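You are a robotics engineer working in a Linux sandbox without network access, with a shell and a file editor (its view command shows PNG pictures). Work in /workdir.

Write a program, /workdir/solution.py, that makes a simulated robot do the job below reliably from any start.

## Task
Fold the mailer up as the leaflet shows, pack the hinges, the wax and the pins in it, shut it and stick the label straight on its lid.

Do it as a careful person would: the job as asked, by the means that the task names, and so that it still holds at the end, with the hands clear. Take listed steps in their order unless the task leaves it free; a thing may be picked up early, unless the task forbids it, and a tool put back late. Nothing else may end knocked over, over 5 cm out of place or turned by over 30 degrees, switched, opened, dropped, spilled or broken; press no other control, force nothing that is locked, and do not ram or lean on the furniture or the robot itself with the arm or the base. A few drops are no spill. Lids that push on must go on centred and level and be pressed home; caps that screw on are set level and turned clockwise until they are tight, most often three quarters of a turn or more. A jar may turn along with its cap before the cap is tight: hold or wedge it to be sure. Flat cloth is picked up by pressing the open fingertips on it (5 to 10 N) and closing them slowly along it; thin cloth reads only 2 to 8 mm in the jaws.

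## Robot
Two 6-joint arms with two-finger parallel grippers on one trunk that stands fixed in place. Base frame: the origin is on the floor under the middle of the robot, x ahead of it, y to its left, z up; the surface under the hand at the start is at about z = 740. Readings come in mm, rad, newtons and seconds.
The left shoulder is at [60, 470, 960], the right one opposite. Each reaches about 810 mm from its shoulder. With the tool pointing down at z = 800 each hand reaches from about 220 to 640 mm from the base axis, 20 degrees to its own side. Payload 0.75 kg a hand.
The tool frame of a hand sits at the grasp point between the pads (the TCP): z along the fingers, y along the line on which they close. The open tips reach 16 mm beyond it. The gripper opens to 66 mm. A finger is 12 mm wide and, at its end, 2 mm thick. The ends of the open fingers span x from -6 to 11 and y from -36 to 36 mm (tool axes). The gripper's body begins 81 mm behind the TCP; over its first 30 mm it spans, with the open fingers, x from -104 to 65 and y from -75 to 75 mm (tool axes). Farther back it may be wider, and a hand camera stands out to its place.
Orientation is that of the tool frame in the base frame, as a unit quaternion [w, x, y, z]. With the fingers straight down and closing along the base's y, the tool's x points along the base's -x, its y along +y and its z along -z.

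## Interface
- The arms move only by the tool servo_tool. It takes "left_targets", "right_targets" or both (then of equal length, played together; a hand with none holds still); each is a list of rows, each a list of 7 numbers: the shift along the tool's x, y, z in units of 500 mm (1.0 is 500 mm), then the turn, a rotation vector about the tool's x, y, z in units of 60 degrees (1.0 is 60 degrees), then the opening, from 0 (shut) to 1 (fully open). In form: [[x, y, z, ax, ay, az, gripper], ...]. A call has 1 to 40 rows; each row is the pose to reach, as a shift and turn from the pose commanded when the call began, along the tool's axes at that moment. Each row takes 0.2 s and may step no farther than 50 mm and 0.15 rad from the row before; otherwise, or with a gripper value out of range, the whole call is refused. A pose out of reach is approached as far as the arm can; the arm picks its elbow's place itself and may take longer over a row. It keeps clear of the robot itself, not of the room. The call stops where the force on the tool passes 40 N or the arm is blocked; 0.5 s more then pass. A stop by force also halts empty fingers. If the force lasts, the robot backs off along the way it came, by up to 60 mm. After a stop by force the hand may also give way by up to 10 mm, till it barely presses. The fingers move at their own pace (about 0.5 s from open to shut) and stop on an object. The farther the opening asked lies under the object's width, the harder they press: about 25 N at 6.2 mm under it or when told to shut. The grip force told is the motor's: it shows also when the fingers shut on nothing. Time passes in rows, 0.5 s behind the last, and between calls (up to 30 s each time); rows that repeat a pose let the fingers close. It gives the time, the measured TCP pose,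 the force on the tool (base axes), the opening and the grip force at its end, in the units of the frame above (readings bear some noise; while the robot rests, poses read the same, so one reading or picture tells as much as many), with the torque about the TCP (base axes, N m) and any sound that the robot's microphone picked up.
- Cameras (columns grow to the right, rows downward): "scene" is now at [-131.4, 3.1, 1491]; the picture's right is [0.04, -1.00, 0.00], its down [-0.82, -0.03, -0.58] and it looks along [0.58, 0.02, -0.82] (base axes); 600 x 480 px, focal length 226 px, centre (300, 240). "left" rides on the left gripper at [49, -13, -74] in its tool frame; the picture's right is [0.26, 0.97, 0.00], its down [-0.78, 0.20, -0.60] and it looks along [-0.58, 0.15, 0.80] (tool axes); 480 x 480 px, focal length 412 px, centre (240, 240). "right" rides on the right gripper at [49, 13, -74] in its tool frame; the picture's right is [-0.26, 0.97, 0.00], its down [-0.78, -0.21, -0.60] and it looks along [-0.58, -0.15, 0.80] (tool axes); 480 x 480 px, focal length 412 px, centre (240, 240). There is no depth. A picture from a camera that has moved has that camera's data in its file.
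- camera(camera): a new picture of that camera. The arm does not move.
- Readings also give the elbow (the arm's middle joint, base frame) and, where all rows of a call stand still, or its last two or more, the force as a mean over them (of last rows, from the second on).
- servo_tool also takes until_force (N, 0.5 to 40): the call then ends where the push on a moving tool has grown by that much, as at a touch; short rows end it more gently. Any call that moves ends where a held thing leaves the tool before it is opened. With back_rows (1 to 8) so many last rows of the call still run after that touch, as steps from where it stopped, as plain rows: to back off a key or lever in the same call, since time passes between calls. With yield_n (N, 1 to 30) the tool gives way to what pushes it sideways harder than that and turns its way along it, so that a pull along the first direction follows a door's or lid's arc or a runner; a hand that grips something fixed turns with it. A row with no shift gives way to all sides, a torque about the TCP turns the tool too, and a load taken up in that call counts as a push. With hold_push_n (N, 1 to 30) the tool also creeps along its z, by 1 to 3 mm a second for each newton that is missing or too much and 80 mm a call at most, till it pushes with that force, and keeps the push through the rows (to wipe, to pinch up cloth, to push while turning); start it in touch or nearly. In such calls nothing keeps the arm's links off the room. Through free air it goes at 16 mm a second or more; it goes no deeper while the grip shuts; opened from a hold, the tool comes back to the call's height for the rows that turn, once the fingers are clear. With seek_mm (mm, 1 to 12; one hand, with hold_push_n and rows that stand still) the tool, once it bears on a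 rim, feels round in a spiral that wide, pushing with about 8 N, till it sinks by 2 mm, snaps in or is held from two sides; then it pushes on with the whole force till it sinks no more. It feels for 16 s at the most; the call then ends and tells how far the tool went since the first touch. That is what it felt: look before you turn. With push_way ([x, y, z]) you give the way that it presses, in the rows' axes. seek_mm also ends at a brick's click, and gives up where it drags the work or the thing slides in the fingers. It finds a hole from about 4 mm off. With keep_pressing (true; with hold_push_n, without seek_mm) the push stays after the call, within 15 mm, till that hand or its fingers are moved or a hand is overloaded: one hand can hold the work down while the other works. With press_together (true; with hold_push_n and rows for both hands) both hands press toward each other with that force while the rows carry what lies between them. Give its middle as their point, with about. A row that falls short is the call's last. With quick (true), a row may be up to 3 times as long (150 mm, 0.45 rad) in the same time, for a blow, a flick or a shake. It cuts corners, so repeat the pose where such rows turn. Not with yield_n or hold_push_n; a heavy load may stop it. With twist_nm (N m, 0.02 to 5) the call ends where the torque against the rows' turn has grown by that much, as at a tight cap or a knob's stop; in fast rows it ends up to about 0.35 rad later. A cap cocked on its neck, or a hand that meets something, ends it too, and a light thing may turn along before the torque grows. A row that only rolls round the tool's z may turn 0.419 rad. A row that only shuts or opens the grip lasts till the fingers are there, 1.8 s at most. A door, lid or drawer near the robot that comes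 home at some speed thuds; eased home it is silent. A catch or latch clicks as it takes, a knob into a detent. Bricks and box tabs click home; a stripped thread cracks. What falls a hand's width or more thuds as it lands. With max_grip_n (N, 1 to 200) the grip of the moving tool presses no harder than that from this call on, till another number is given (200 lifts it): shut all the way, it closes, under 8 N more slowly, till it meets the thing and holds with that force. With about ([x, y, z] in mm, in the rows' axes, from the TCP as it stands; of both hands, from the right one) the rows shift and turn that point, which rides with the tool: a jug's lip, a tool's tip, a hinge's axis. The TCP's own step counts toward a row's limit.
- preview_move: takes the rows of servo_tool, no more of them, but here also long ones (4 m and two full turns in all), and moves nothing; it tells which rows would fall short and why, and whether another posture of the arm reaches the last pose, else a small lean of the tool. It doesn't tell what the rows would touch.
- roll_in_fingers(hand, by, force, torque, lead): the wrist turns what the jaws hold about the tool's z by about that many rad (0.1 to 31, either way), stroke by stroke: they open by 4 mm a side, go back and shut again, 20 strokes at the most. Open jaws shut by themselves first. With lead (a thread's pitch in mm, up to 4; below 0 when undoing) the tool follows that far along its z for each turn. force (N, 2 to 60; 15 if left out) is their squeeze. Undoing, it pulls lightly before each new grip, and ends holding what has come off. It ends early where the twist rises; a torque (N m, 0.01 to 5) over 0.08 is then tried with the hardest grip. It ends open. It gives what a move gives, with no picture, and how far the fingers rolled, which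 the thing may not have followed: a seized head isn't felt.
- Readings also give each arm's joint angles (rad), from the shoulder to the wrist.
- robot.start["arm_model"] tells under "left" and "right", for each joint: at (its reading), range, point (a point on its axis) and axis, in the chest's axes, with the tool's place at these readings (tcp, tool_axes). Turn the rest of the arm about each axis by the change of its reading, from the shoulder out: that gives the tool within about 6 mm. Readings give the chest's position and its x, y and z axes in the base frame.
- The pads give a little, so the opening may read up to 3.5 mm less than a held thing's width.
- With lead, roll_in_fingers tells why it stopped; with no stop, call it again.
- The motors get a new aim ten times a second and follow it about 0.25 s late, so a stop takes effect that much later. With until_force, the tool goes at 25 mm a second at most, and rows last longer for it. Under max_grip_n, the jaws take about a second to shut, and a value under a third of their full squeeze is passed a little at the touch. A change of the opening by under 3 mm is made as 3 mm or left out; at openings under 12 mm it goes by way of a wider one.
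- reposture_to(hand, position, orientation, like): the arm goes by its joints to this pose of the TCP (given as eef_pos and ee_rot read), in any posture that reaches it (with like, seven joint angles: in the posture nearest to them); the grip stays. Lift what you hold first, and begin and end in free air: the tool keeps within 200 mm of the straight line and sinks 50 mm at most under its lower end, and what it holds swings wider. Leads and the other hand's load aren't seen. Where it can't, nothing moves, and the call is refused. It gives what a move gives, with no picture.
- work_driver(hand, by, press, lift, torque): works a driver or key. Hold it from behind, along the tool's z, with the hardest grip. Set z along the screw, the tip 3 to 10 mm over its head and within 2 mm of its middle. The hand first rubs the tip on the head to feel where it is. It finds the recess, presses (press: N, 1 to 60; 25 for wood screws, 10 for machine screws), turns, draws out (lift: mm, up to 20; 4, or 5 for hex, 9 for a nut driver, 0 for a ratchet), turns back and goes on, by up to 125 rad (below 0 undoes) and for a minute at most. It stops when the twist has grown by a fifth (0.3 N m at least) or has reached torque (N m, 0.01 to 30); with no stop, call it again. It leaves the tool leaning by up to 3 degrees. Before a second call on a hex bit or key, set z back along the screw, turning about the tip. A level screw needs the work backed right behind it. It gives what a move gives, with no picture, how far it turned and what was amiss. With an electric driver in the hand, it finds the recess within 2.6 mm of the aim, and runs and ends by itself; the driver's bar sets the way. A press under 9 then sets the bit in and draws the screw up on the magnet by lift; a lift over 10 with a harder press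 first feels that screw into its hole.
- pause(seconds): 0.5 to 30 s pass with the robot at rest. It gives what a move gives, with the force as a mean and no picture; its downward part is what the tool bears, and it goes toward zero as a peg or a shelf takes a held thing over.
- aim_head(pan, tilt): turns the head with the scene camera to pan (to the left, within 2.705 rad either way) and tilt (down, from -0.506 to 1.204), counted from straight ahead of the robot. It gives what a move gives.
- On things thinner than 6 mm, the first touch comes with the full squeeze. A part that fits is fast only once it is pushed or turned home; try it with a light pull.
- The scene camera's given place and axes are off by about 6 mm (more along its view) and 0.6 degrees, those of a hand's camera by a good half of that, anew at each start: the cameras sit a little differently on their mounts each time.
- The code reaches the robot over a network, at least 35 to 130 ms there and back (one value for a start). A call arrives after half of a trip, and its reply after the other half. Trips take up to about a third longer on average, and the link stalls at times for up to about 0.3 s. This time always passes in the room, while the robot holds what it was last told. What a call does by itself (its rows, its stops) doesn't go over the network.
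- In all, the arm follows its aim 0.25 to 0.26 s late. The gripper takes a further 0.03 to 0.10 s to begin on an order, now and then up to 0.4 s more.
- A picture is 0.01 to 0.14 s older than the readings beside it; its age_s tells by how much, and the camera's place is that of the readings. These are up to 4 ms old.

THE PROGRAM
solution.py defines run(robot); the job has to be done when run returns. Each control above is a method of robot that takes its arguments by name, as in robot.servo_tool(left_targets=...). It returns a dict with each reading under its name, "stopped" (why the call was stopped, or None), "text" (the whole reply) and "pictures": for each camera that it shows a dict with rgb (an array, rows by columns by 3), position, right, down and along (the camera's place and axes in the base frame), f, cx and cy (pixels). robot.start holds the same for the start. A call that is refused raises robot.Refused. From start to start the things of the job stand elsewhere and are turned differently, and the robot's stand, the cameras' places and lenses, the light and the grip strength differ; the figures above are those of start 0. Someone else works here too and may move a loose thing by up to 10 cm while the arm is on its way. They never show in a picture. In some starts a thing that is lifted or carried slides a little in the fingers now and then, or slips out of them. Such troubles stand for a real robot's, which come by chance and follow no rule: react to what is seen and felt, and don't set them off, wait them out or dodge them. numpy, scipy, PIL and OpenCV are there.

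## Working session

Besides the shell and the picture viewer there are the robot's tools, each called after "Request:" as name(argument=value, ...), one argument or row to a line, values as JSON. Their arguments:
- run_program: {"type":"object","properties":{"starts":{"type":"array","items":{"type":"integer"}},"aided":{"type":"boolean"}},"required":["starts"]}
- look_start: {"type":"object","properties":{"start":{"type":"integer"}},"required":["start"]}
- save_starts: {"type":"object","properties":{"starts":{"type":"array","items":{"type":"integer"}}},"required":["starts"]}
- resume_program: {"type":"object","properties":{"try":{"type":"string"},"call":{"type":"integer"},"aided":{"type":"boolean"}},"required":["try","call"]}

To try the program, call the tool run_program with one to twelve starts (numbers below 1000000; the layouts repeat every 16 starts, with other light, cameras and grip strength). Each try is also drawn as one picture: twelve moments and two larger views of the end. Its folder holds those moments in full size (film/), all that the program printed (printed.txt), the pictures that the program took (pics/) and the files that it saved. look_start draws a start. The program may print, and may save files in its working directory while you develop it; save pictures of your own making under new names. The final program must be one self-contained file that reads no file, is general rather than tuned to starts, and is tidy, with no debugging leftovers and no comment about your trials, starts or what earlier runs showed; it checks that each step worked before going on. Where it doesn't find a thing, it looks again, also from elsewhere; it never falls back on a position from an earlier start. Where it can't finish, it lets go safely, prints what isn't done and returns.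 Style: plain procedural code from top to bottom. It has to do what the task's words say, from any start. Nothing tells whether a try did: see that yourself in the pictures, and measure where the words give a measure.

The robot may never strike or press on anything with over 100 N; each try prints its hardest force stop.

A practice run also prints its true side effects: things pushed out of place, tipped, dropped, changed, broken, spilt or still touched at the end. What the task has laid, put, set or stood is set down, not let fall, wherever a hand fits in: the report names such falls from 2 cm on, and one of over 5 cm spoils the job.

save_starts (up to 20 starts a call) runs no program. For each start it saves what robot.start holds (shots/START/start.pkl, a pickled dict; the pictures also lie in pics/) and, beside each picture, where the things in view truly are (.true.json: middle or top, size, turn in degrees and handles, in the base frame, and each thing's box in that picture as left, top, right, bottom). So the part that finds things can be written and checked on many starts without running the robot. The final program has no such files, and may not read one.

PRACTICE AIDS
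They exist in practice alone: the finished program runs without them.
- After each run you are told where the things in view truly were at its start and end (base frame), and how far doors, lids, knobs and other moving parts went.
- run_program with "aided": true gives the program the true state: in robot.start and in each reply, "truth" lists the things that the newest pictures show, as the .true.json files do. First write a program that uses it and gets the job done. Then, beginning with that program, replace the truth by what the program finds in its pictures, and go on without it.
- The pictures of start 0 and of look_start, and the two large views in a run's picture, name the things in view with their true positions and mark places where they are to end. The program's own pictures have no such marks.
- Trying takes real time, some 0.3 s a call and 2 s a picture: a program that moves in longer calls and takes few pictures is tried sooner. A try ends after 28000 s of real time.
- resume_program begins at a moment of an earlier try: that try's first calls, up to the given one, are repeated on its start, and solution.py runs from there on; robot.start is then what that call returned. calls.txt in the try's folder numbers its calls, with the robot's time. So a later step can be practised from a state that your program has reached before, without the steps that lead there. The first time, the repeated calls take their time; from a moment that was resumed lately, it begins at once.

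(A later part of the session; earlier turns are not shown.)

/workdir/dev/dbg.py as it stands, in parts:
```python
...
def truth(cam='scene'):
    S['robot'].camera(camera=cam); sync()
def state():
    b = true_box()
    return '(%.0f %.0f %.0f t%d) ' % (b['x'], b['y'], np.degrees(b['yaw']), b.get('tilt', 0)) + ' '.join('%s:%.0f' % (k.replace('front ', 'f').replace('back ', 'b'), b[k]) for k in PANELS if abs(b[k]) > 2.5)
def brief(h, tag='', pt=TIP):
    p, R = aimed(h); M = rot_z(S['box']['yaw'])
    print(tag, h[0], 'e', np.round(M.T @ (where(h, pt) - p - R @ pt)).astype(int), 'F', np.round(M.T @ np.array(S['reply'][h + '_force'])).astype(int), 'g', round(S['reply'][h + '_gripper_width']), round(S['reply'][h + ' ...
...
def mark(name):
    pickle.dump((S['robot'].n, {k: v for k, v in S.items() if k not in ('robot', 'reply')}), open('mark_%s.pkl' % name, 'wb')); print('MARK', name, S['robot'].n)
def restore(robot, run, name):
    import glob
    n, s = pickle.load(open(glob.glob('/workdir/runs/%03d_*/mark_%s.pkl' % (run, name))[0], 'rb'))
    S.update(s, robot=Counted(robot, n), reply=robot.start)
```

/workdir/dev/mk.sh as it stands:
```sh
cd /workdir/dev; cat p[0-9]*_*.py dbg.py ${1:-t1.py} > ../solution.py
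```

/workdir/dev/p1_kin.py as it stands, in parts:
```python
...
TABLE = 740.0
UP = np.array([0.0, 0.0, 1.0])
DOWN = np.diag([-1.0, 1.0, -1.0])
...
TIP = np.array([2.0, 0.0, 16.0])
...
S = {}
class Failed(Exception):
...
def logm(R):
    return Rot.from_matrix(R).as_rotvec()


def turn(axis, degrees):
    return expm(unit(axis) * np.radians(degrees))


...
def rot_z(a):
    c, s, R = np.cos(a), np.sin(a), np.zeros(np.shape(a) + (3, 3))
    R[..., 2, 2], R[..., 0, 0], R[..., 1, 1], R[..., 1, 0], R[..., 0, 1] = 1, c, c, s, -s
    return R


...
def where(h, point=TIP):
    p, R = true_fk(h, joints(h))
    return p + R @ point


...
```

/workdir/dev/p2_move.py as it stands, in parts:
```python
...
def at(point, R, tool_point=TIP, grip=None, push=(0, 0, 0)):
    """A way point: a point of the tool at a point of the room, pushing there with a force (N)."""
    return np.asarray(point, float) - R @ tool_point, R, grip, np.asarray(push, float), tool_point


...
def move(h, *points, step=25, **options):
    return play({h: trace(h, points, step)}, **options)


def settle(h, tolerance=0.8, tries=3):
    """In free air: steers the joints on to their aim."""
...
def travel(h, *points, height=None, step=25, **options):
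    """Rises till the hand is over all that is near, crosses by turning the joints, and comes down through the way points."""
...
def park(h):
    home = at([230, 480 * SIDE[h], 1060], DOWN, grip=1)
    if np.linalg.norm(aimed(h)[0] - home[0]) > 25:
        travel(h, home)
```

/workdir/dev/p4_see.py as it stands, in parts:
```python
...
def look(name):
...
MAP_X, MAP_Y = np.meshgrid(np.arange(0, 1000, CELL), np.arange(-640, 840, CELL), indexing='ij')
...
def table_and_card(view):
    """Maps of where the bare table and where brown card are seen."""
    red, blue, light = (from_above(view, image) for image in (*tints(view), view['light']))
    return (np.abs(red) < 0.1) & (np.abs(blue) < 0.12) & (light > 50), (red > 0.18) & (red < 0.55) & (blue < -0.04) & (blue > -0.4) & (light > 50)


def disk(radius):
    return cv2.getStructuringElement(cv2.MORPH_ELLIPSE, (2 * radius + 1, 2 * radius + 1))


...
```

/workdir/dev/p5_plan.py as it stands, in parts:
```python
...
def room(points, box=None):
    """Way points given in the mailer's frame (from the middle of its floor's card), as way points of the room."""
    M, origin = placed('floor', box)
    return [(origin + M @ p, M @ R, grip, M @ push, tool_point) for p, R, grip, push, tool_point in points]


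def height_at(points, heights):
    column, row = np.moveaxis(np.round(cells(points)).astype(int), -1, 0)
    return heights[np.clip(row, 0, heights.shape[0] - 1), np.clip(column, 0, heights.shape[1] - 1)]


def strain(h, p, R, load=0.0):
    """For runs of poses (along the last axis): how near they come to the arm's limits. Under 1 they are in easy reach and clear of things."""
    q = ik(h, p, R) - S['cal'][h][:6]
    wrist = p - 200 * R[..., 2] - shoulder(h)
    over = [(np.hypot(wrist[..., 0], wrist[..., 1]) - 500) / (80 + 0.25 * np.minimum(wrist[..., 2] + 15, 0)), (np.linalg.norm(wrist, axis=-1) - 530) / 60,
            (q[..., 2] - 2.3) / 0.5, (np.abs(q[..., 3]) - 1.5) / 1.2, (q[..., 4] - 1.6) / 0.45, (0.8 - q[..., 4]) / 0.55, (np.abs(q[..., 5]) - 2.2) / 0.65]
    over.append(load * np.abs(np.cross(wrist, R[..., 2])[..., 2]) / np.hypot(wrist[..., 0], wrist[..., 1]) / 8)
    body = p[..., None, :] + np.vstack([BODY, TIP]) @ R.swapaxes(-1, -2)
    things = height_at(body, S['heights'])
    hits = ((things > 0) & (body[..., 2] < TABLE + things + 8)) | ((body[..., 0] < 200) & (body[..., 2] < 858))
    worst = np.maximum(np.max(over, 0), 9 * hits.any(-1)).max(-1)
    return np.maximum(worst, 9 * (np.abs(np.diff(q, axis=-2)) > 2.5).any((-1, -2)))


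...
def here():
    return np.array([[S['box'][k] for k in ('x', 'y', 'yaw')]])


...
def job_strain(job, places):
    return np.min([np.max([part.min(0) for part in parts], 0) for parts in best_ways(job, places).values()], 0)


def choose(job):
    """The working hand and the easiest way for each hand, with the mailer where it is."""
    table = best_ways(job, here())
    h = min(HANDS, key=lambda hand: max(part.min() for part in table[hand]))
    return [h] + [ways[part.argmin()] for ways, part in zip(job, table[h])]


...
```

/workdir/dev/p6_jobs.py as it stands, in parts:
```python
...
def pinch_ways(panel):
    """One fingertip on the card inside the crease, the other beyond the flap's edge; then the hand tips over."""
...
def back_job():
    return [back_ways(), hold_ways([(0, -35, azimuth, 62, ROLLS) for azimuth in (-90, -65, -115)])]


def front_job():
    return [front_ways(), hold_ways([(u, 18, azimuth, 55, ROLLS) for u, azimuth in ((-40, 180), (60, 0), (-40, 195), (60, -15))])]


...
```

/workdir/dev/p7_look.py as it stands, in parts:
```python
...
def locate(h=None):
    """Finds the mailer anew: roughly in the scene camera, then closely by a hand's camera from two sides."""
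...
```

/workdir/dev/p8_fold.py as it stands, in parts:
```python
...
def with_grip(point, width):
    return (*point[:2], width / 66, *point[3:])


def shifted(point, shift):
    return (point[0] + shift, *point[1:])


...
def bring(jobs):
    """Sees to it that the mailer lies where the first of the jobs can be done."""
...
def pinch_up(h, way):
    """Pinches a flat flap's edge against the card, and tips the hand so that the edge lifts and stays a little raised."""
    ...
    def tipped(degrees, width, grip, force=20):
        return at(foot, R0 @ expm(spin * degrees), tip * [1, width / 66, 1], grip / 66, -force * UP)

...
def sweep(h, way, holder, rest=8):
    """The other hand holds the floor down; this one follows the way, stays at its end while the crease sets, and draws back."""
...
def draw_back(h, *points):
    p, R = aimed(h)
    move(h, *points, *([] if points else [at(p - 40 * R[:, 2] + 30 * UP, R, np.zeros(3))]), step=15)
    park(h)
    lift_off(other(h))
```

```bash
cd /workdir/dev; cat p6_jobs.py p7_look.py p8_fold.py
```

```text
AZIMUTH = {'front': -90, 'tuck': 90, '-': 180, '+': 0}
ROLLS = (90, -90)


def pad(R, toward, width=66.0):
    """The tip of the finger that lies toward a direction."""
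    return np.array([2.0, np.sign(R[:, 1] @ toward) * width / 2, 16.0])


def polar(radius, degrees, across=0.0):
    z = (radius + 1j * across) * np.exp(1j * np.radians(degrees))
    return np.array([z.real, z.imag])


def by_crease(panel, along):
    """A function that gives the point so far out and up from a crease that lies flat, in the mailer's frame."""
    _, point, way, _ = PANELS[panel]
    start = np.array([point[0] + along * abs(way[1]), point[1] + along * abs(way[0]), 0.0])
    return lambda out, up: start + out * np.array([*way, 0.0]) + up * UP


def pinch_ways(panel):
    """One fingertip on the card inside the crease, the other beyond the flap's edge; then the hand tips over."""
    azimuth, ways = AZIMUTH.get(panel, AZIMUTH.get(panel[-1])), []
    for along in {'front': (-70, -30, 30, 70), 'tuck': (-45, 0, 45)}.get(panel, (-5,)):
        foot = by_crease(panel, along)(PANELS[panel][3] - 62.5, 1.5)
        for roll in ROLLS:
            poses = [lean(azimuth, elevation, roll) for elevation in (87, 107, 125)]
            ways.append([at(foot, R, pad(poses[0], -rot_z(np.radians(azimuth))[:, 0]), push=-20 * UP) for R in poses])
    return ways


def scoop(point, edge):
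    """The fingertips come down beside a lifted edge and slip under it."""
    return [point(edge + 14, 9), point(edge + 4, 1.5), point(edge - 8, 1.5)]


def front_ways():
    point = by_crease('front', 30)
    path = scoop(point, polar(55, S['box']['front'])[0]) + [point(*polar(r, a, -3.5)) for r, a in ((45, 20), (42, 45), (42, 70), (42, 95), (42, 120), (42, 138), (42, 152))]
    return [[at(p, lean(azimuth, 48, roll), grip=0) for p in path] for roll in ROLLS for azimuth in (-90, -110, -70)]


def back_ways():
    point = by_crease('back', 0)
    path = scoop(point, 159.5 + polar(48.5, S['box']['tuck'])[0])
    for wall, lid, tuck, reach in ((5, 9, 28, 38), (14, 24, 45, 35), (28, 48, 72, 33), (42, 73, 98, 30)):
        path.append(point(*(polar(55, wall) + polar(104.5, lid) + polar(reach, tuck, -3.5))))
    path += [point(*(polar(55, wall) + polar(reach, lid, -3.5))) for wall, lid, reach in ((52, 84, 85), (65, 88, 40))]
    path += [point(*polar(46, a, -3.5)) for a in (90, 110, 130, 142, 152)]
    elevations = [47] * (len(path) - 5) + [42, 38, 36, 38, 40]
    return [[at(p, lean(azimuth, e, roll), grip=0) for p, e in zip(path, elevations)] for roll in ROLLS for azimuth in (90, 70, 110)]


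def hold_ways(spots, width=0.0):
    """Fingertips on the card at (u, v), with the hand at an azimuth and elevation, in one of some rolls."""
    ways = []
    for u, v, azimuth, elevation, rolls in spots:
        for roll in rolls:
            R = lean(azimuth, elevation, roll)
            lowest = np.array([8.0 if R[2, 0] < -0.05 else -4.0 if R[2, 0] > 0.05 else 2.0, -2 * np.sign(np.round(R[2, 1], 1)), 16.0])
            ways.append([at([u, v, 1.5], R, lowest, width / 66)])
    return ways


def back_job():
    return [back_ways(), hold_ways([(0, -35, azimuth, 62, ROLLS) for azimuth in (-90, -65, -115)])]


def front_job():
    return [front_ways(), hold_ways([(u, 18, azimuth, 55, ROLLS) for u, azimuth in ((-40, 180), (60, 0), (-40, 195), (60, -15))])]


def ear_ways(ear):
    sign, fore = (1 if ear[-1] == '+' else -1), (1 if ear.startswith('back') else -1)
    path = [(36, -22, 0), (36, 0, 0), (34, 30, 0), (33, 60, 10), (33, 90, 20), (33, 120, 32), (33, 140, 40), (33, 152, 42)]
    ways = []
    for roll in ROLLS:
        ways.append([])
        for radius, angle, swing in path:
            out, inward = polar(radius, angle, -6)
            azimuth = 90 - sign * (90 + (swing if fore > 0 else 0))
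            ways[-1].append(at([sign * (95 + out), fore * (54 - inward), 13], lean(azimuth, 46 if fore > 0 else 55, roll), grip=0))
    return ways


def side_holds(end):
    sign = 1 if end == '+' else -1
    return hold_ways([(-sign * 15, -8, 90 + sign * (90 + swing), 60, (0, 180)) for swing in (12, 30)], 30)


def ear_job(ear):
    return [ear_ways(ear), side_holds(ear[-1])]


def roll_ways(end):
    point, box, ways = by_crease('outer' + end, 0), S['box'], []
    top, inner = box['top' + end], box['inner' + end]
    inward = point(0, 0) - point(1, 0)

    def on_inner(outer, bend, curl, reach):
        return point(*(polar(55, outer) + polar(7, outer + bend) + polar(reach, outer + bend + curl, -2.5)))

    path = [(p, 48, 0, 0) for p in scoop(point, 62 + polar(52, top + inner)[0])]
    path += [(on_inner(outer, top + bend, inner + curl, reach), 48, 0, 0) for outer, bend, curl, reach in ((8, 3, 7, 42), (20, 8, 14, 38), (35, 10, 20, 34), (55, 10, 20, 32))]
    path += [(on_inner(*state), *hand) for state, hand in (((75, 10, 32, 32), (45, 0, 5)), ((90, 10, 32, 32), (42, 50, 8)), ((90, 22, 45, 32), (45, 56, 10)), ((90, 40, 58, 30), (58, 54, 10)),
                                                           ((90, 60, 70, 30), (78, 40, 10)), ((90, 78, 82, 33), (88, 23, 10)), ((90, 90, 90, 36), (90, 11, 10)))]
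    for roll in ROLLS:
        ways.append([])
        for p, elevation, width, tilt in path:
            R = lean(AZIMUTH[end], elevation, roll, tilt)
            ways[-1].append(at(p, R, pad(R, inward + UP * 0.3, width + 2), width / 66))
    return ways


def roll_job(end):
    return [roll_ways(end), side_holds(end)]




def turning_holds(sense):
    """One fingertip pins the card; the other stands on the table behind an edge and pushes it round."""
    box, ways = S['box'], []
    holds = [((125, -39), (190, -59))] + [((-128, -18), (-152, -79))] * (abs(box['front']) < 45)
    holds += [((-125, 39), (-190, 59)), ((68, 168), (92, 230)), ((-57, 181), (-119, 206))] * (box['back'] < 20)
    for pin, pusher in holds:
        pin, pusher = np.array([pin[0] * sense, pin[1], 1.5]), np.array([pusher[0] * sense, pusher[1], -1.5])
        across = unit(pusher - pin)
        for finger in (-1, 1):
            for tilt in (0, -22, 22):
                R = turn(across, tilt) @ frame(-UP + across * across[2], np.cross(finger * across, -UP))
                ways.append([at(pin, R, np.array([2 - 6 * np.sign(np.round(R[2, 0], 1)), -34.0 * finger, 16]), 1)])
    return ways
def viewpoints(h, targets, distances, lowest):
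    """Reachable poses of a hand, clear of everything, from which its camera looks at one of the targets; with their joint angles."""
    draw, (offset, axes) = S['dice'].uniform, S['mount'][h]
    R = np.array([lean(draw(-180, 180), draw(48, 90), draw(-180, 180)) for _ in range(1500)])
    along = R @ axes[:, 2]
    p = np.array(targets)[S['dice'].integers(len(targets), size=len(R))] - along * draw(*distances, (len(R), 1)) - R @ offset
    body = p[:, None] + np.vstack([BODY, TIP]) @ R.swapaxes(1, 2)
    card = rims(S['box'])[0][::4]
    clear = np.linalg.norm(body[:, ::3, None] - card, axis=-1).min((1, 2)) > 55
    good = clear & (along[:, 2] < -np.sin(np.radians(lowest))) & (strain(h, p[:, None], R[:, None]) < 0.75) & (body[..., 2].min(1) > TABLE + 95) & (p[:, 1] * SIDE[h] > -170)
    return p[good], R[good], ik(h, p[good], R[good])


def look_from(h, p, R):
    travel(h, at(p, R, np.zeros(3), 1), height=None)
    return look(h)


def calibrate(h, count):
    """Looks at the flat blank from many postures, and learns from that where the hand and its camera really are."""
    p, R, q = viewpoints(h, [spot('floor', u, v) for u in (-60, 0, 60) for v in (-20, 50, 120)], (230, 300), 48)
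    if len(p) < count:
        raise Failed('the %s hand cannot get a good look at the mailer' % h)
    weighted, chosen = q * [2, 2, 2, 1.2, 1.5, 0.6], [int(np.argmin(R[:, 2] @ S['mount'][h][1][:, 2]))]
    while len(chosen) < count:
        chosen.append(int(np.linalg.norm(weighted[:, None] - weighted[chosen], axis=-1).min(1).argmax()))
    k, known = chosen[0], sum(fit['name'] == h for place in S['places'] for fit in place['fits'])
    while chosen:
        k = min(chosen, key=lambda i: np.abs(q[i] - q[k]).max())
        chosen.remove(k)
        view = look_from(h, p[k], R[k])
        box = S['box'] if known > 2 else dict(S['box'], **dict(zip(('x', 'y', 'yaw'), spot_mailer(view, S['box']['yaw'] + np.radians(np.arange(-12, 13, 3)))[1:])))
        fit = fit_view(view, box, (25, 15, 8, 4, 3, 3))
        print(h, 'view', fit and (fit['good'], round(fit['share'], 2)))
        if fit and fit['good'] > 60 and fit['share'] > 0.5:
            S['places'][-1]['fits'].append(fit)
            known += 1
            if known in (1, 2, 4, 7) or not chosen:
                adjust(True)
    print('cal', adjust(True), np.degrees(S['cal'][h][:6]), S['cal'][h][6:9], S['cal'][h][12:15])


def locate(h=None):
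    """Finds the mailer anew: roughly in the scene camera, then closely by a hand's camera from two sides."""
    box = S['box']
    h = h or HANDS[int(box['y'] < 0)]
    park(other(h))
    p, R, q = viewpoints(h, [spot('floor', 0, -10)], (270, 380), 58)
    new_place()
    cost = np.abs(q - S['aim'][h]).max(1)
    for _ in range(4):
        k = cost.argmin()
        cost += 4 * np.exp(-(np.linalg.norm(p - p[k], axis=1) / 90) ** 2)
        view = look_from(h, p[k], R[k])
        if not S['places'][-1]['fits']:
            score, box['x'], box['y'], box['yaw'] = spot_mailer(view, box['yaw'] + np.radians(np.arange(-24, 25, 3)))
        sync()
        fit = fit_view(view, box, (14, 8, 4, 3, 3))
        if fit and fit['good'] > 50 and fit['share'] > 0.4:
            S['places'][-1]['fits'].append(fit)
            rms = adjust(False)
            b = true_box(); print('seen', np.array([box['x'] - b['x'], box['y'] - b['y'], np.degrees(wrap(box['yaw'] - b['yaw']))]), fit['good'], round(fit['share'], 2), round(rms, 2))
            if len(S['places'][-1]['fits']) == 2:
                return
    raise Failed('the mailer cannot be seen well enough')


def with_push(point, push):
    return (*point[:3], np.asarray(push, float), point[4])


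def with_grip(point, width):
    return (*point[:2], width / 66, *point[3:])


def shifted(point, shift):
    return (point[0] + shift, *point[1:])


def press_on(h, point, force=18):
    travel(h, shifted(point, 60 * UP), shifted(point, 10 * UP))
    settle(h)
    move(h, point, with_push(point, -force * UP), step=5)


def lift_off(h, height=90):
    """Takes the push off where the hand has got to, and lifts it."""
    p, R = true_fk(h, joints(h))
    move(h, at(p + 4 * UP, R, np.zeros(3)), at(p + height * UP, R, np.zeros(3)), step=20)


def slide(path):
    """Slides the mailer along the path, as far as one hold of one hand will take it."""
    path = np.vstack([here(), path[1:]])
    spins = np.sign(np.round(wrap(np.diff(path[:, 2], prepend=path[0, 2])) / 0.2))
    best = (0,)
    for sense, ways in ((0, hold_ways([(u, -8, -90, 80, (0, 180)) for u in (-28, 0, 28)], 66)), (1, turning_holds(1)), (-1, turning_holds(-1))):
        count = np.argmax(np.r_[(spins != 0) & (spins != sense), True])
        for h in HANDS:
            for way in ways:
                points = [room(way, dict(S['box'], x=x, y=y, yaw=yaw))[0] for x, y, yaw in path[:count]]
                p, R = np.array([point[0] for point in points]), np.array([point[1] for point in points])
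                strains = [strain(h, p[:n + 1], R[:n + 1]) for n in range(count)]
                n = sum(s < 0.97 for s in strains)
                best = max(best, (n, -abs(sense) - strains[n - 1], h, points[:n]), key=lambda option: option[:2])
    if best[0] < 2:
        raise Failed('no hand can slide the mailer on')
    n, _, h, points = best
    park(other(h))
    press_on(h, points[0], 16)
    pulls = [b[0] - a[0] for a, b in zip(points, points[1:])]
    move(h, *[with_push(point, 8 * pull / max(np.linalg.norm(pull), 8) - 16 * UP) for point, pull in zip(points[1:], pulls)], step=9)
    brief(h, 'slid %d/%d' % (n, len(path)))
    lift_off(h)
    S['box'].update(zip(('x', 'y', 'yaw'), path[n - 1]))
    locate(h)
    return n == len(path)


def bring(jobs):
    """Sees to it that the mailer lies where the first of the jobs can be done."""
    there = True
    for _ in range(10):
        if job_strain(jobs[0], here())[0] < (0.93 if there else 0.6):
            return choose(jobs[0])
        for h in HANDS:
            park(h)
        map_things(look('scene'))
        path = route(jobs)
        print('route', len(path), path[-1] * [1, 1, 57.3])
        there = len(path) < 2 or slide(path)
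    raise Failed('the mailer could not be brought to a place for the next step')


def pinch_up(h, way):
    """Pinches a flat flap's edge against the card, and tips the hand so that the edge lifts and stays a little raised."""
    (p, R0, _, _, tip), (_, R1, _, _, _) = room(way)
    foot, spin, sag = p + R0 @ tip, logm(R0.T @ R1) / 41, S['sag'][h]

    def tipped(degrees, width, grip, force=20):
        return at(foot, R0 @ expm(spin * degrees), tip * [1, width / 66, 1], grip / 66, -force * UP)

    park(other(h))
    travel(h, shifted(tipped(0, 66, 66, 0), 8 * UP))
    settle(h)
    move(h, tipped(0, 66, 66, 0), tipped(0, 66, 66), step=4, max_grip_n=10)
    S['sag'][h] = sag + (joints(h) - S['aim'][h]) * [0, 0, 0, 1, 0, 0]
    for _ in range(4):
        move(h, tipped(0, 63, 53))
        if S['reply'][h + '_gripper_force'] > 7:
            break
    w = S['reply'][h + '_gripper_width'] + 1.5
    move(h, *[tipped(a, w, w - 8) for a in (1, 2, 3, 4, 6, 9, 13, 17)], tipped(23, w - 1, w - 8), tipped(41, w - 2, w - 8, 16))
    held = S['reply'][h + '_gripper_force'] > 2.5
    wait(6 if held else 0.5)
    brief(h, 'pinch')
    move(h, tipped(41, w - 2, w + 2, 6))
    S['sag'][h] = sag
    lift_off(h, 60)
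    return held


def sweep(h, way, holder, rest=8):
    """The other hand holds the floor down; this one follows the way, stays at its end while the crease sets, and draws back."""
    points = room(way)
    park(h)
    press_on(other(h), room(holder)[0])
    travel(h, shifted(points[0], 15 * UP), points[0])
    settle(h)
    for k, p in enumerate(points[1:]):
        move(h, p, step=9); truth(); brief(h, k, p[4])
    settle(h); brief(h, 'end')
    wait(rest)
    truth(); print(state())
    return points


def draw_back(h, *points):
    p, R = aimed(h)
    move(h, *points, *([] if points else [at(p - 40 * R[:, 2] + 30 * UP, R, np.zeros(3))]), step=15)
    park(h)
    lift_off(other(h))
```

```bash
cd /workdir/dev; cat dbg.py off.py t0.py t1.py mont.py
```

```text
import pickle
np.set_printoptions(precision=1, suppress=True, linewidth=200)
NAMES = {'front wall': 'front', 'back wall': 'back', 'lid': 'lid', 'tuck flap': 'tuck'}
for a_, b_ in (('left ', '-'), ('right ', '+')):
    NAMES.update({a_ + k: v + b_ for k, v in {'front ear': 'front ear', 'back ear': 'back ear', 'outer wall': 'outer', 'wall top': 'top', 'inner wall': 'inner', 'lid wing': 'wing'}.items()})
def note(reply):
    S.setdefault('T', {}).update({t['name']: t for t in reply.get('truth', [])})
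def true_box():
    T = S['T']; box = {k: T['mailer ' + n]['now'] if 'mailer ' + n in T else S['box'][k] for n, k in NAMES.items()}
    m = T.get('mailer')
    if m: box.update(x=m['centre'][0], y=m['centre'][1], yaw=np.radians(m['yaw']), tilt=m['tilt'])
    return box
def sync():
    S['box'].update({k: v for k, v in true_box().items() if k in PANELS})
def truth(cam='scene'):
    S['robot'].camera(camera=cam); sync()
def state():
    b = true_box()
    return '(%.0f %.0f %.0f t%d) ' % (b['x'], b['y'], np.degrees(b['yaw']), b.get('tilt', 0)) + ' '.join('%s:%.0f' % (k.replace('front ', 'f').replace('back ', 'b'), b[k]) for k in PANELS if abs(b[k]) > 2.5)
def brief(h, tag='', pt=TIP):
    p, R = aimed(h); M = rot_z(S['box']['yaw'])
    print(tag, h[0], 'e', np.round(M.T @ (where(h, pt) - p - R @ pt)).astype(int), 'F', np.round(M.T @ np.array(S['reply'][h + '_force'])).astype(int), 'g', round(S['reply'][h + '_gripper_width']), round(S['reply'][h + '_gripper_force']), state())
class Counted:
    def __init__(self, robot, n): self.robot, self.n, self.start, self.Refused = robot, n, robot.start, robot.Refused
    def __getattr__(self, name):
        def call(**k):
            self.n += 1
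            r = getattr(self.robot, name)(**k)
            note(r)
            snd = [x for x in r['text'].split('\n') if 'sound' in x or 'click' in x or 'heard' in x]
            if snd: print('SOUND', snd, r.get('sound'))
            return r
        return call
def mark(name):
    pickle.dump((S['robot'].n, {k: v for k, v in S.items() if k not in ('robot', 'reply')}), open('mark_%s.pkl' % name, 'wb')); print('MARK', name, S['robot'].n)
def restore(robot, run, name):
    import glob
    n, s = pickle.load(open(glob.glob('/workdir/runs/%03d_*/mark_%s.pkl' % (run, name))[0], 'rb'))
    S.update(s, robot=Counted(robot, n), reply=robot.start)
import pickle, sys, time, json, glob
exec(open('/workdir/solution.py').read())
from PIL import Image
class Fake:
    Refused = Exception
    def __init__(s, n): s.start = pickle.load(open(f'/workdir/shots/{n}/start.pkl', 'rb')); s.pics = s.start['pictures']
    def camera(s, camera): return dict(s.start, pictures=s.pics)
def true_things(n): return {t['name']: t for c in ('left', 'right', 'scene') for t in json.load(open(f'/workdir/shots/{n}/pics/000_{c}.true.json'))['things']}
def fake_heights(n):
    begin(Fake(n)); T = S['T'] = true_things(n); m = T['mailer']
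    S['box'] = dict({k: 0.0 for k in PANELS}, x=m['centre'][0], y=m['centre'][1], yaw=np.radians(m['yaw']))
    view = look('scene'); map_things(view); H = np.zeros(MAP_X.shape, np.float32)
    def put(c, size, yaw, h):
        P = np.array([(a * size[0] / 2, b * size[1] / 2, 0) for a, b in ((1, 1), (1, -1), (-1, -1), (-1, 1))]) @ rot_z(np.radians(yaw)).T + [c[0], c[1], 0]
        cv2.fillPoly(H, [np.round(cells(P)).astype(np.int32)], h)
    table, card = table_and_card(view)
    for k in ('hinges', 'wax', 'pins'): put(T[k]['centre'], T[k]['size'], T[k]['yaw'], T[k]['size'][2])
    L = T['label']; d = rot_z(np.radians(L['yaw']))[:, 1]
    put(L['centre'] + 48 * d, (120, 118), L['yaw'], 76); put(L['centre'], (90, 70), L['yaw'], 76)
    white = cv2.morphologyEx(((from_above(view, view['light']) > 140) & ~table & ~card & (MAP_X > 560) & (H == 0)).astype(np.uint8), cv2.MORPH_OPEN, np.ones((3, 3)))
    k, lab, st, _ = cv2.connectedComponentsWithStats(white)
    for i in range(1, k):
        if st[i, 4] > 600:
            hull = cv2.convexHull(np.argwhere(lab == i)[:, ::-1].astype(np.int32)); cv2.fillPoly(H, [hull], 300)
            x0 = MAP_X[lab == i].min()
            if x0 < 800: H[(MAP_X > x0 + 10) & (MAP_Y > -50) & (MAP_Y < 300)] = 300
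    S['heights'] = cv2.dilate(H, disk(2))
    return view
def draw(im, box, col):
    for k, sh in SHAPES.items():
        R, p = placed(k, box); cv2.polylines(im, [np.round(cells(np.c_[sh, np.zeros(len(sh))] @ R.T + p)).astype(np.int32)], True, col, 1)
def montage(tiles, cols=4, name='m.png'):
    while len(tiles) % cols: tiles.append(0 * tiles[0])
    Image.fromarray(np.vstack([np.hstack(tiles[i:i + cols]) for i in range(0, len(tiles), cols)])).save('/workdir/' + name)
def run(robot):
    begin(Counted(robot, 0)); note(robot.start)
    box = S['box'] = dict({k: 0.0 for k in PANELS}, x=420., y=100., yaw=0.)
    park('right'); park('left')
    view = look('scene')
    _, box['x'], box['y'], box['yaw'] = spot_mailer(view, np.radians(np.arange(-180, 180, 4)), 400)
    new_place(); S['places'][-1]['fits'].append(fit_view(view, box, (4, 3, 2))); adjust(False)
    map_things(view)
    for h in HANDS:
        calibrate(h, 14); park(h)
    print(here() * [1, 1, 57.3], state())
    mark('cal')
    order = ['inner-', 'inner+', 'front', 'tuck']
    for i, k in enumerate(order):
        pinch_up(*bring([[pinch_ways(x)] for x in order[i:]] + [back_job()]))
        truth(); print(k, state()); locate()
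    h, way, holder = bring([back_job(), front_job()])
    mark('back')
    sweep(h, way, holder); draw_back(h); truth(); print(state())
def run(robot):
    restore(robot, 40, 'pinched')
    todo = ['front']
    while todo:
        bring([[sum(map(pinch_ways, todo), [])]] + [[pinch_ways(x)] for x in todo] + [back_job()])
        k = min(todo, key=lambda x: job_strain([pinch_ways(x)], here())[0]); todo.remove(k)
        print(pinch_up(*choose([pinch_ways(k)])))
        truth(); print(k, state()); locate()
    mark('pinched')
    h, way, holder = bring([back_job(), front_job()])
    mark('back')
    sweep(h, way, holder); draw_back(h); truth(); print(state())
import sys
from PIL import Image, ImageDraw
import glob, os
# mont.py out cols scale flip files...
out=sys.argv[1]; cols=int(sys.argv[2]); sc=float(sys.argv[3]); flip=int(sys.argv[4]); fs=sys.argv[5:]
ims=[Image.open(f).convert('RGB') for f in fs]
ims=[im.rotate(180) if flip and 'scene' not in f else im for im,f in zip(ims,fs)]
ims=[im.resize((int(im.width*sc),int(im.height*sc)),Image.LANCZOS) for im in ims]
w=max(i.width for i in ims); h=max(i.height for i in ims)
W=Image.new('RGB',(w*cols,h*((len(ims)+cols-1)//cols)))
for i,im in enumerate(ims):
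    d=ImageDraw.Draw(im); d.rectangle((0,0,90,12),fill=(0,0,0)); d.text((2,1),os.path.basename(fs[i])[:-4],fill=(255,255,0))
    W.paste(im,((i%cols)*w,(i//cols)*h))
W.save(out)
```

```bash
cd /workdir; ls; ls start0 start0/pics; ls runs | tail -8; ls runs/040_start7; cat runs/040_start7/printed.txt | tail -40; cat shots/0/pics/000_scene.true.json | head -c 5000
```

```text
all_scene.png
dev
m.png
m2.png
pics
runs
shots
solution.py
start0
start0:
pics

start0/pics:
000_left.json
000_left.png
000_right.json
000_right.png
000_scene.json
000_scene.png
034_start7
035_start7
036_start7
037_start7
038_start7
039_start7
040_start7
041_start7
calls.txt
film
film.png
mark_pinched.pkl
pics
printed.txt
solution.py
[0.6]
d 0.0 g 66.0 0.4 [ 32.7 -44.8   1. ] [  34.3 -110.7   -1.9] [0.5 0.3 0.7] [-3.  1. 29.] 364 79
c 0.0 g 64.0 8.9 [ 32.7 -44.9   0.9] [  34.3 -108.8   -2. ] [0.4 0.  0.9] [ 9. -3. 17.] 364 79
5 4.1 g 63.8 7.9 [ 32.5 -45.    0.9] [  33.4 -108.8    1.9] [-1.4 -0.1  1.6] [ 9. -5. 18.] 364 79
11 0.5 g 60.2 0.1 [ 32.4 -45.4   1.1] [  29.6 -105.1    7.8] [-2.  -0.3 -1.4] [ 9. -4. 17.] 364 79
front (364 80 -40 t0) inner-:16 inner+:20
seen [ 1.7  1.  -0. ] 125 0.79 0.36
seen [1.7 0.7 0. ] 243 0.73 0.32
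[0.1]
d 1.0 g 66.0 0.0 [  0.9 200.4   0.8] [  3.4 266.3  -1.4] [-1.3  0.  -1. ] [-8. -2. 26.] 364 80
c 1.0 g 58.0 7.7 [  1.  203.8   0.9] [  1.6 261.8  -1.8] [-0.1 -0.8 -0.6] [ 2.  3. 14.] 364 79
5 5.2 g 57.8 9.2 [  0.3 202.7   1. ] [ -1.  260.5   1.9] [ 1.4 -0.  -0.3] [ 5.  5. 16.] 365 77
11 12.0 g 57.6 8.1 [ -0.4 201.9   0.9] [ -2.3 259.1   7.4] [ 1.9 -0.2 -0.1] [ 7.  4. 14.] 365 75
17 19.4 g 57.0 8.9 [ -0.4 202.1   1. ] [ -2.4 257.6  13.6] [ 1.5 -0.   0.5] [ 6.  4. 16.] 365 75
26 30.1 g 56.0 8.1 [ -0.3 202.4   1.4] [ -2.2 254.4  22.1] [1.7 0.  0.2] [ 3.  2. 26.] 365 75
34 39.5 g 55.2 6.8 [ -0.3 202.    1.3] [ -2.1 250.   28.5] [ 1.7 -0.3  0.2] [ 1.  2. 28.] 365 75
41 47.9 g 54.0 3.3 [ -0.1 201.9   1.8] [ -1.8 245.2  34.1] [ 1.7 -0.1  0.3] [-11.  -1.  29.] 365 75
STOP stopped in row 3 (left hand): the held thing left the tool; the commanded pose is now the measured one []
tuck (365 75 -39 t0) tuck:24 inner-:16 inner+:20
seen [1.9 0.9 0.1] 123 0.64 0.16
seen [1.7 1.  0.1] 227 0.73 0.23
MARK pinched 197
{"time_s": 0.0, "things": [{"name": "mailer", "centre": [345.0, 48.0, 741.0], "size": [196.0, 108.0, 3.0], "yaw": -8.0, "tilt": 0, "foot_top_z": [740.0, 743.0], "box": [272, 230, 309, 276]}, {"name": "hinges", "centre": [341.0, 455.0, 753.0], "size": [88.0, 44.0, 26.0], "yaw": 104.0, "tilt": 0, "foot_top_z": [740.0, 766.0], "box": [173, 239, 200, 255]}, {"name": "mailer inside", "top": [345.0, 52.0, 743.0], "size": [152.0, 81.0], "yaw": -8.0}, {"name": "wax", "centre": [566.0, 404.0, 750.0], "size": [85.0, 36.0, 20.0], "yaw": 119.0, "tilt": 0, "foot_top_z": [740.0, 760.0], "box": [204, 199, 226, 213]}, {"name": "pins", "centre": [239.0, 336.0, 752.0], "size": [60.0, 40.0, 24.0], "yaw": 27.0, "tilt": 0, "foot_top_z": [740.0, 764.0], "box": [202, 262, 219, 278]}, {"name": "label",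 "centre": [502.0, -200.0, 815.0], "size": [90.0, 70.0, 0.0], "yaw": -127.0, "tilt": 0, "foot_top_z": [815.0, 816.0], "box": [341, 201, 369, 221]}, {"name": "mailer front wall", "centre": [333.0, -33.0, 741.0], "moves": "turns", "axis": [-0.99, 0.15, 0.0], "pivot": [337.0, -6.0, 741.0], "now": 0.0, "shut_open": [90.0, 0.0], "box": [301, 234, 323, 278]}, {"name": "mailer left front ear", "centre": [216.0, -14.0, 741.0], "handles": [[198.0, -8.0, 741.0]], "moves": "turns", "axis": [0.15, 0.99, 0.0], "pivot": [239.0, -20.0, 741.0], "now": -0.0, "shut_open": [90.0, 0.0], "box": [301, 276, 315, 282]}, {"name": "mailer left outer wall", "centre": [220.0, 66.0, 741.0], "moves": "turns", "axis": [0.15, 0.99, 0.0], "pivot": [247.0, 62.0, 741.0], "now": -0.0, "shut_open": [90.0, 0.0], "box": [269, 271, 301, 281]}, {"name": "mailer tuck flap", "centre": [380.0, 283.0, 741.0], "handles": [[382.0, 299.0, 741.0]], "moves": "turns", "axis": [0.99, -0.15, 0.0], "pivot": [376.0, 259.0, 741.0], "now": -0.0, "shut_open": [90.0, 0.0], "box": [222, 226, 246, 260]}, {"name": "mailer right front ear", "centre": [450.0, -49.0, 741.0], "handles": [[469.0, -48.0, 741.0]], "moves": "turns", "axis": [-0.15, -0.99, 0.0], "pivot": [426.0, -48.0, 741.0], "now": -0.0, "shut_open": [90.0, 0.0], "box": [310, 225, 323, 236]}, {"name": "mailer back wall", "centre": [357.0, 128.0, 741.0], "moves": "turns", "axis": [0.99, -0.15, 0.0], "pivot": [353.0, 101.0, 741.0], "now": -0.0, "shut_open": [90.0, 0.0], "box": [258, 228, 284, 271]}, {"name": "mailer left back ear", "centre": [239.0, 144.0, 741.0], "handles": [[220.0, 143.0, 741.0]], "moves": "turns", "axis": [0.15, 0.99, 0.0], "pivot": [263.0, 143.0, 741.0], "now": 0.0, "shut_open": [90.0, 0.0], "box": [257, 268, 271, 280]}, {"name": "mailer right outer wall",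 "centre": [469.0, 29.0, 741.0], "moves": "turns", "axis": [-0.15, -0.99, 0.0], "pivot": [442.0, 33.0, 741.0], "now": -0.0, "shut_open": [90.0, 0.0], "box": [284, 220, 312, 234]}, {"name": "mailer lid", "centre": [368.0, 207.0, 741.0], "moves": "turns", "axis": [0.99, -0.15, 0.0], "pivot": [361.0, 155.0, 741.0], "now": -0.0, "shut_open": [90.0, 0.0], "box": [232, 226, 270, 266]}, {"name": "mailer left lid wing", "centre": [263.0, 224.0, 741.0], "handles": [[246.0, 238.0, 741.0]], "moves": "turns", "axis": [0.15, 0.99, 0.0], "pivot": [282.0, 218.0, 741.0], "now": 0.0, "shut_open": [90.0, 0.0], "box": [233, 262, 257, 275]}]}
```

View /workdir/start0/pics/000_scene.png

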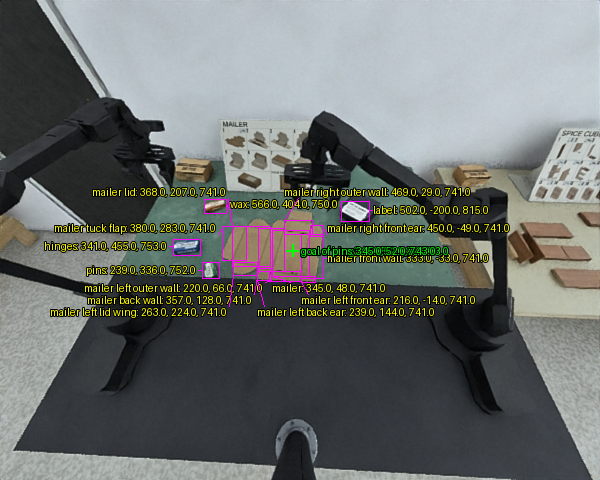

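View /workdir/runs/040_start7/film.png

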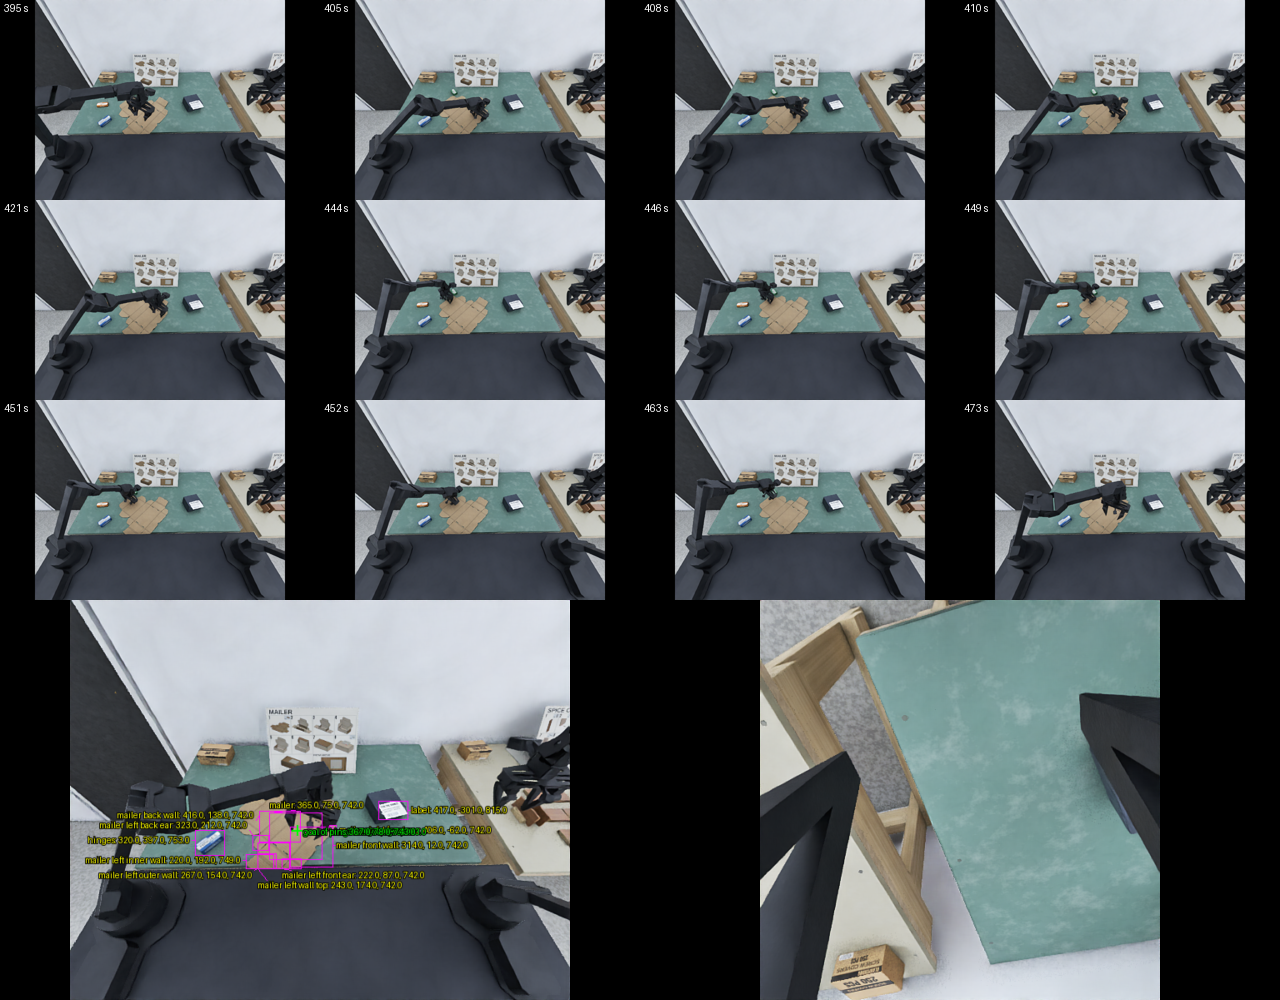

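```bash
cd /workdir; cat runs/040_start7/calls.txt | tail -5; ls runs/040_start7/film runs/040_start7/pics | head -40; python3 - <<'E'
import pickle
s=pickle.load(open('shots/0/start.pkl','rb'))
print(s.keys()); print(s['text'][:3000]); print(s['arm_model']['left'])
E
```

```text
193 463.3 s camera
194 467.6 s servo_tool
195 467.7 s camera
196 472.4 s servo_tool
197 472.5 s camera
runs/040_start7/film:
00_395s.png
01_405s.png
02_408s.png
03_410s.png
04_421s.png
05_444s.png
06_446s.png
07_449s.png
08_451s.png
09_452s.png
10_463s.png
11_473s.png

runs/040_start7/pics:
182_left.json
182_left.png
189_scene.json
189_scene.png
191_scene.json
191_scene.png
193_scene.json
193_scene.png
195_scene.json
195_scene.png
199_scene.json
199_scene.png
201_left.json
201_left.png
203_left.json
203_left.png
210_scene.json
210_scene.png
213_scene.json
213_scene.png
215_scene.json
215_scene.png
217_scene.json
217_scene.png
219_scene.json
dict_keys(['stopped', 'text', 't', 'left_eef_pos', 'left_ee_rot', 'left_force', 'left_torque', 'left_gripper_width', 'left_gripper_force', 'left_joint angles', 'left_elbow', 'right_eef_pos', 'right_ee_rot', 'right_force', 'right_torque', 'right_gripper_width', 'right_gripper_force', 'right_joint angles', 'right_elbow', 'chest position', 'chest axes', 'head pan, tilt', 'pictures', 'arm_model'])
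t: 0.0
left_eef_pos: [365.4, 422.2, 1054.3]
left_ee_rot: [-0.006, 0.0, 1.0, 0.002]
left_force: [-0.5, 1.2, 0.2]
left_torque: [-0.04, 0.0, 0.03]
left_gripper_width: 65.9
left_gripper_force: 0.1
left_joint angles: [0.157, -0.157, 0.0, 1.766, -0.002, 1.546, 0.155]
left_elbow: [72.0, 467.8, 1266.1]
right_eef_pos: [287.7, -21.7, 1061.2]
right_ee_rot: [-0.003, -0.002, 1.0, -0.008]
right_force: [0.4, 0.7, 0.1]
right_torque: [-0.02, 0.0, 0.02]
right_gripper_width: 65.9
right_gripper_force: 0.2
right_joint angles: [1.101, 0.604, 0.0, 0.668, 0.0, 1.887, 1.096]
right_elbow: [158.9, -274.0, 1172.9]
chest position: [-0.1, 0.0, 959.9]
chest axes: [[1.0, -0.0002, 0.0], [0.0002, 1.0, 0.0], [0.0, 0.0, 1.0]]
head pan, tilt: [0.04, 0.956]
{'at': [0.15621, -0.15673, 0.0, 1.7661, -0.00175, 1.54636, 0.15499], 'range': [[-3.05433, 3.05433], [-1.81514, 1.22173], [0.0, 0.0], [0.03491, 3.10669], [-3.05433, 3.05433], [-1.8326, 2.19911], [-3.05433, 3.05433]], 'point': [[60.0, 470.0, -48.0], [60.0, 470.0, 0.0], [60.0, 470.0, 0.0], [71.8, 468.1, 305.6], [269.3, 437.0, 297.9], [368.0, 421.5, 294.1], [366.5, 421.9, 189.3]], 'axis': [[0.0, 0.0, -1.0], [0.1556, 0.9878, 0.0], [0.0, 0.0, 0.0], [0.1556, 0.9878, 0.0], [-0.9871, 0.1555, 0.0385], [0.1557, 0.9878, 0.0017], [0.0137, -0.0038, 0.9999]], 'slides': [False, False, False, False, False, False, False], 'tcp': [365.3, 422.3, 94.3], 'tool_axes': [[-0.9999, 0.0004, 0.0129], [0.0005, 1.0, 0.0038], [-0.0129, 0.0038, -0.9999]]}
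```

```bash
cd /workdir/dev; cat > p9_pack.py <<'E'
ITEMS = {'hinges': (88, 44, 26), 'wax': (85, 36, 20), 'pins': (60, 40, 24)}


def grasps(name, place):
    """Ways to take a small box by its long sides, each with a price for being awkward."""
    x, y, yaw = place
    ways = []
    for half in (0, 180):
        for pitch in (0, -15, 15, -30, 30):
            for tilt in (0, -12, 12):
                R = rot_z(yaw + np.radians(half)) @ turn([1, 0, 0], tilt) @ turn([0, 1, 0], pitch) @ DOWN
                ways.append((at([x, y, TABLE + ITEMS[name][2] - 15 + abs(tilt) / 3], R, TIP, 1), abs(pitch) / 100 + abs(tilt) / 20))
    return ways


def easiest(h, ways):
    """Of way points with prices, the one that is cheapest once its strain is counted in."""
    strains = strain(h, np.array([[w[0], w[0] + 60 * UP] for w, _ in ways]), np.array([[w[1], w[1]] for w, _ in ways]), heights=False)
    k = np.argmin(np.where(strains < 1, np.maximum(strains, 0.3) + [price for _, price in ways], 99))
    if strains[k] >= 1:
        raise Failed('a place is out of reach')
    return ways[k][0]


def pick(h, name):
    place = find_item(name)
    grasp = easiest(h, grasps(name, place))
    travel(h, shifted(grasp, 40 * UP))
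    settle(h)
    move(h, grasp, step=10)
    settle(h)
    move(h, with_grip(grasp, 0), with_grip(grasp, 0), max_grip_n=12)
    brief(h, 'picked ' + name)
    return rot_z(-place[2]) @ grasp[1], grasp[0][2] + (grasp[1] @ TIP)[2]


def set_aside(h, name, free):
    R, z = pick(h, name)
    spots = np.c_[MAP_X[free], MAP_Y[free]]
    x, y = spots[np.argmax(np.minimum(spots[:, 1], 660) - 0.4 * np.abs(spots[:, 0] - 400))]
    target = easiest(h, [(at([x, y, z], rot_z(np.radians(yaw)) @ R, TIP), abs(np.sin(np.radians(yaw)))) for yaw in range(0, 360, 15)])
    travel(h, shifted(target, 12 * UP), height=45)
    settle(h)
    move(h, target, step=5)
    move(h, with_grip(target, 66))
    move(h, shifted(target, 70 * UP))
    print('put', x, y)
    return free & (np.hypot((MAP_X - x) / 125, (MAP_Y - y) / 85) > 1)


def clear_table():
    """Sets the three small boxes down at the left, so that the blank has room to turn."""
    h = 'left'
    table, _ = table_and_card(look('scene'))
    reach = np.hypot(MAP_X - 60, MAP_Y - 470)
    free = (cv2.erode(cv2.morphologyEx(table.astype(np.uint8), cv2.MORPH_CLOSE, disk(2)), disk(14)) > 0) & (reach > 270) & (reach < 520)
    for name in sorted(ITEMS, key=lambda name: -find_item(name)[1]):
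        if find_item(name)[1] < 540:
            free = set_aside(h, name, free)
    park(h)
E
python3 - <<'E'
import re
p='/workdir/dev/p5_plan.py'; s=open(p).read()
s=s.replace("def strain(h, p, R, load=0.0):","def strain(h, p, R, load=0.0, heights=True):").replace("things = height_at(body, S['heights'])\n    hits","things = height_at(body, S['heights'])\n    things = things * (heights | (things > 40))\n    hits")
open(p,'w').write(s)
p='/workdir/dev/p8_fold.py'; s=open(p).read()
s=s.replace("(p, R0, _, _, tip), (_, R1, _, _, _) = room(way)","(p, R0, _, _, tip), _, (_, R1, _, _, _) = room(way)").replace("logm(R0.T @ R1) / 41","logm(R0.T @ R1) / 38").replace("tipped(41,","tipped(38,")
open(p,'w').write(s)
E
cat >> dbg.py <<'E'
def find_item(name):
    t = S['T'][name]; return np.array([*t['centre'][:2], np.radians(t['yaw'])])
E
cat > t1.py <<'E'
def run(robot):
    restore(robot, 40, 'pinched')
    park('left'); park('right')
    clear_table()
    truth(); print([(k, S['T'][k]['centre'], S['T'][k]['yaw']) for k in ITEMS])
    mark('clear')
    todo = ['front']
    while todo:
        bring([[sum(map(pinch_ways, todo), [])]] + [[pinch_ways(x)] for x in todo] + [back_job()])
        k = min(todo, key=lambda x: job_strain([pinch_ways(x)], here())[0]); todo.remove(k)
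        print(pinch_up(*choose([pinch_ways(k)])))
        truth(); print(k, state()); locate()
    mark('pinched')
    h, way, holder = bring([back_job(), front_job()])
    mark('back')
    sweep(h, way, holder); draw_back(h); truth(); print(state())
    mark('backdone')
E
sh mk.sh
```

```text
(no output)
```

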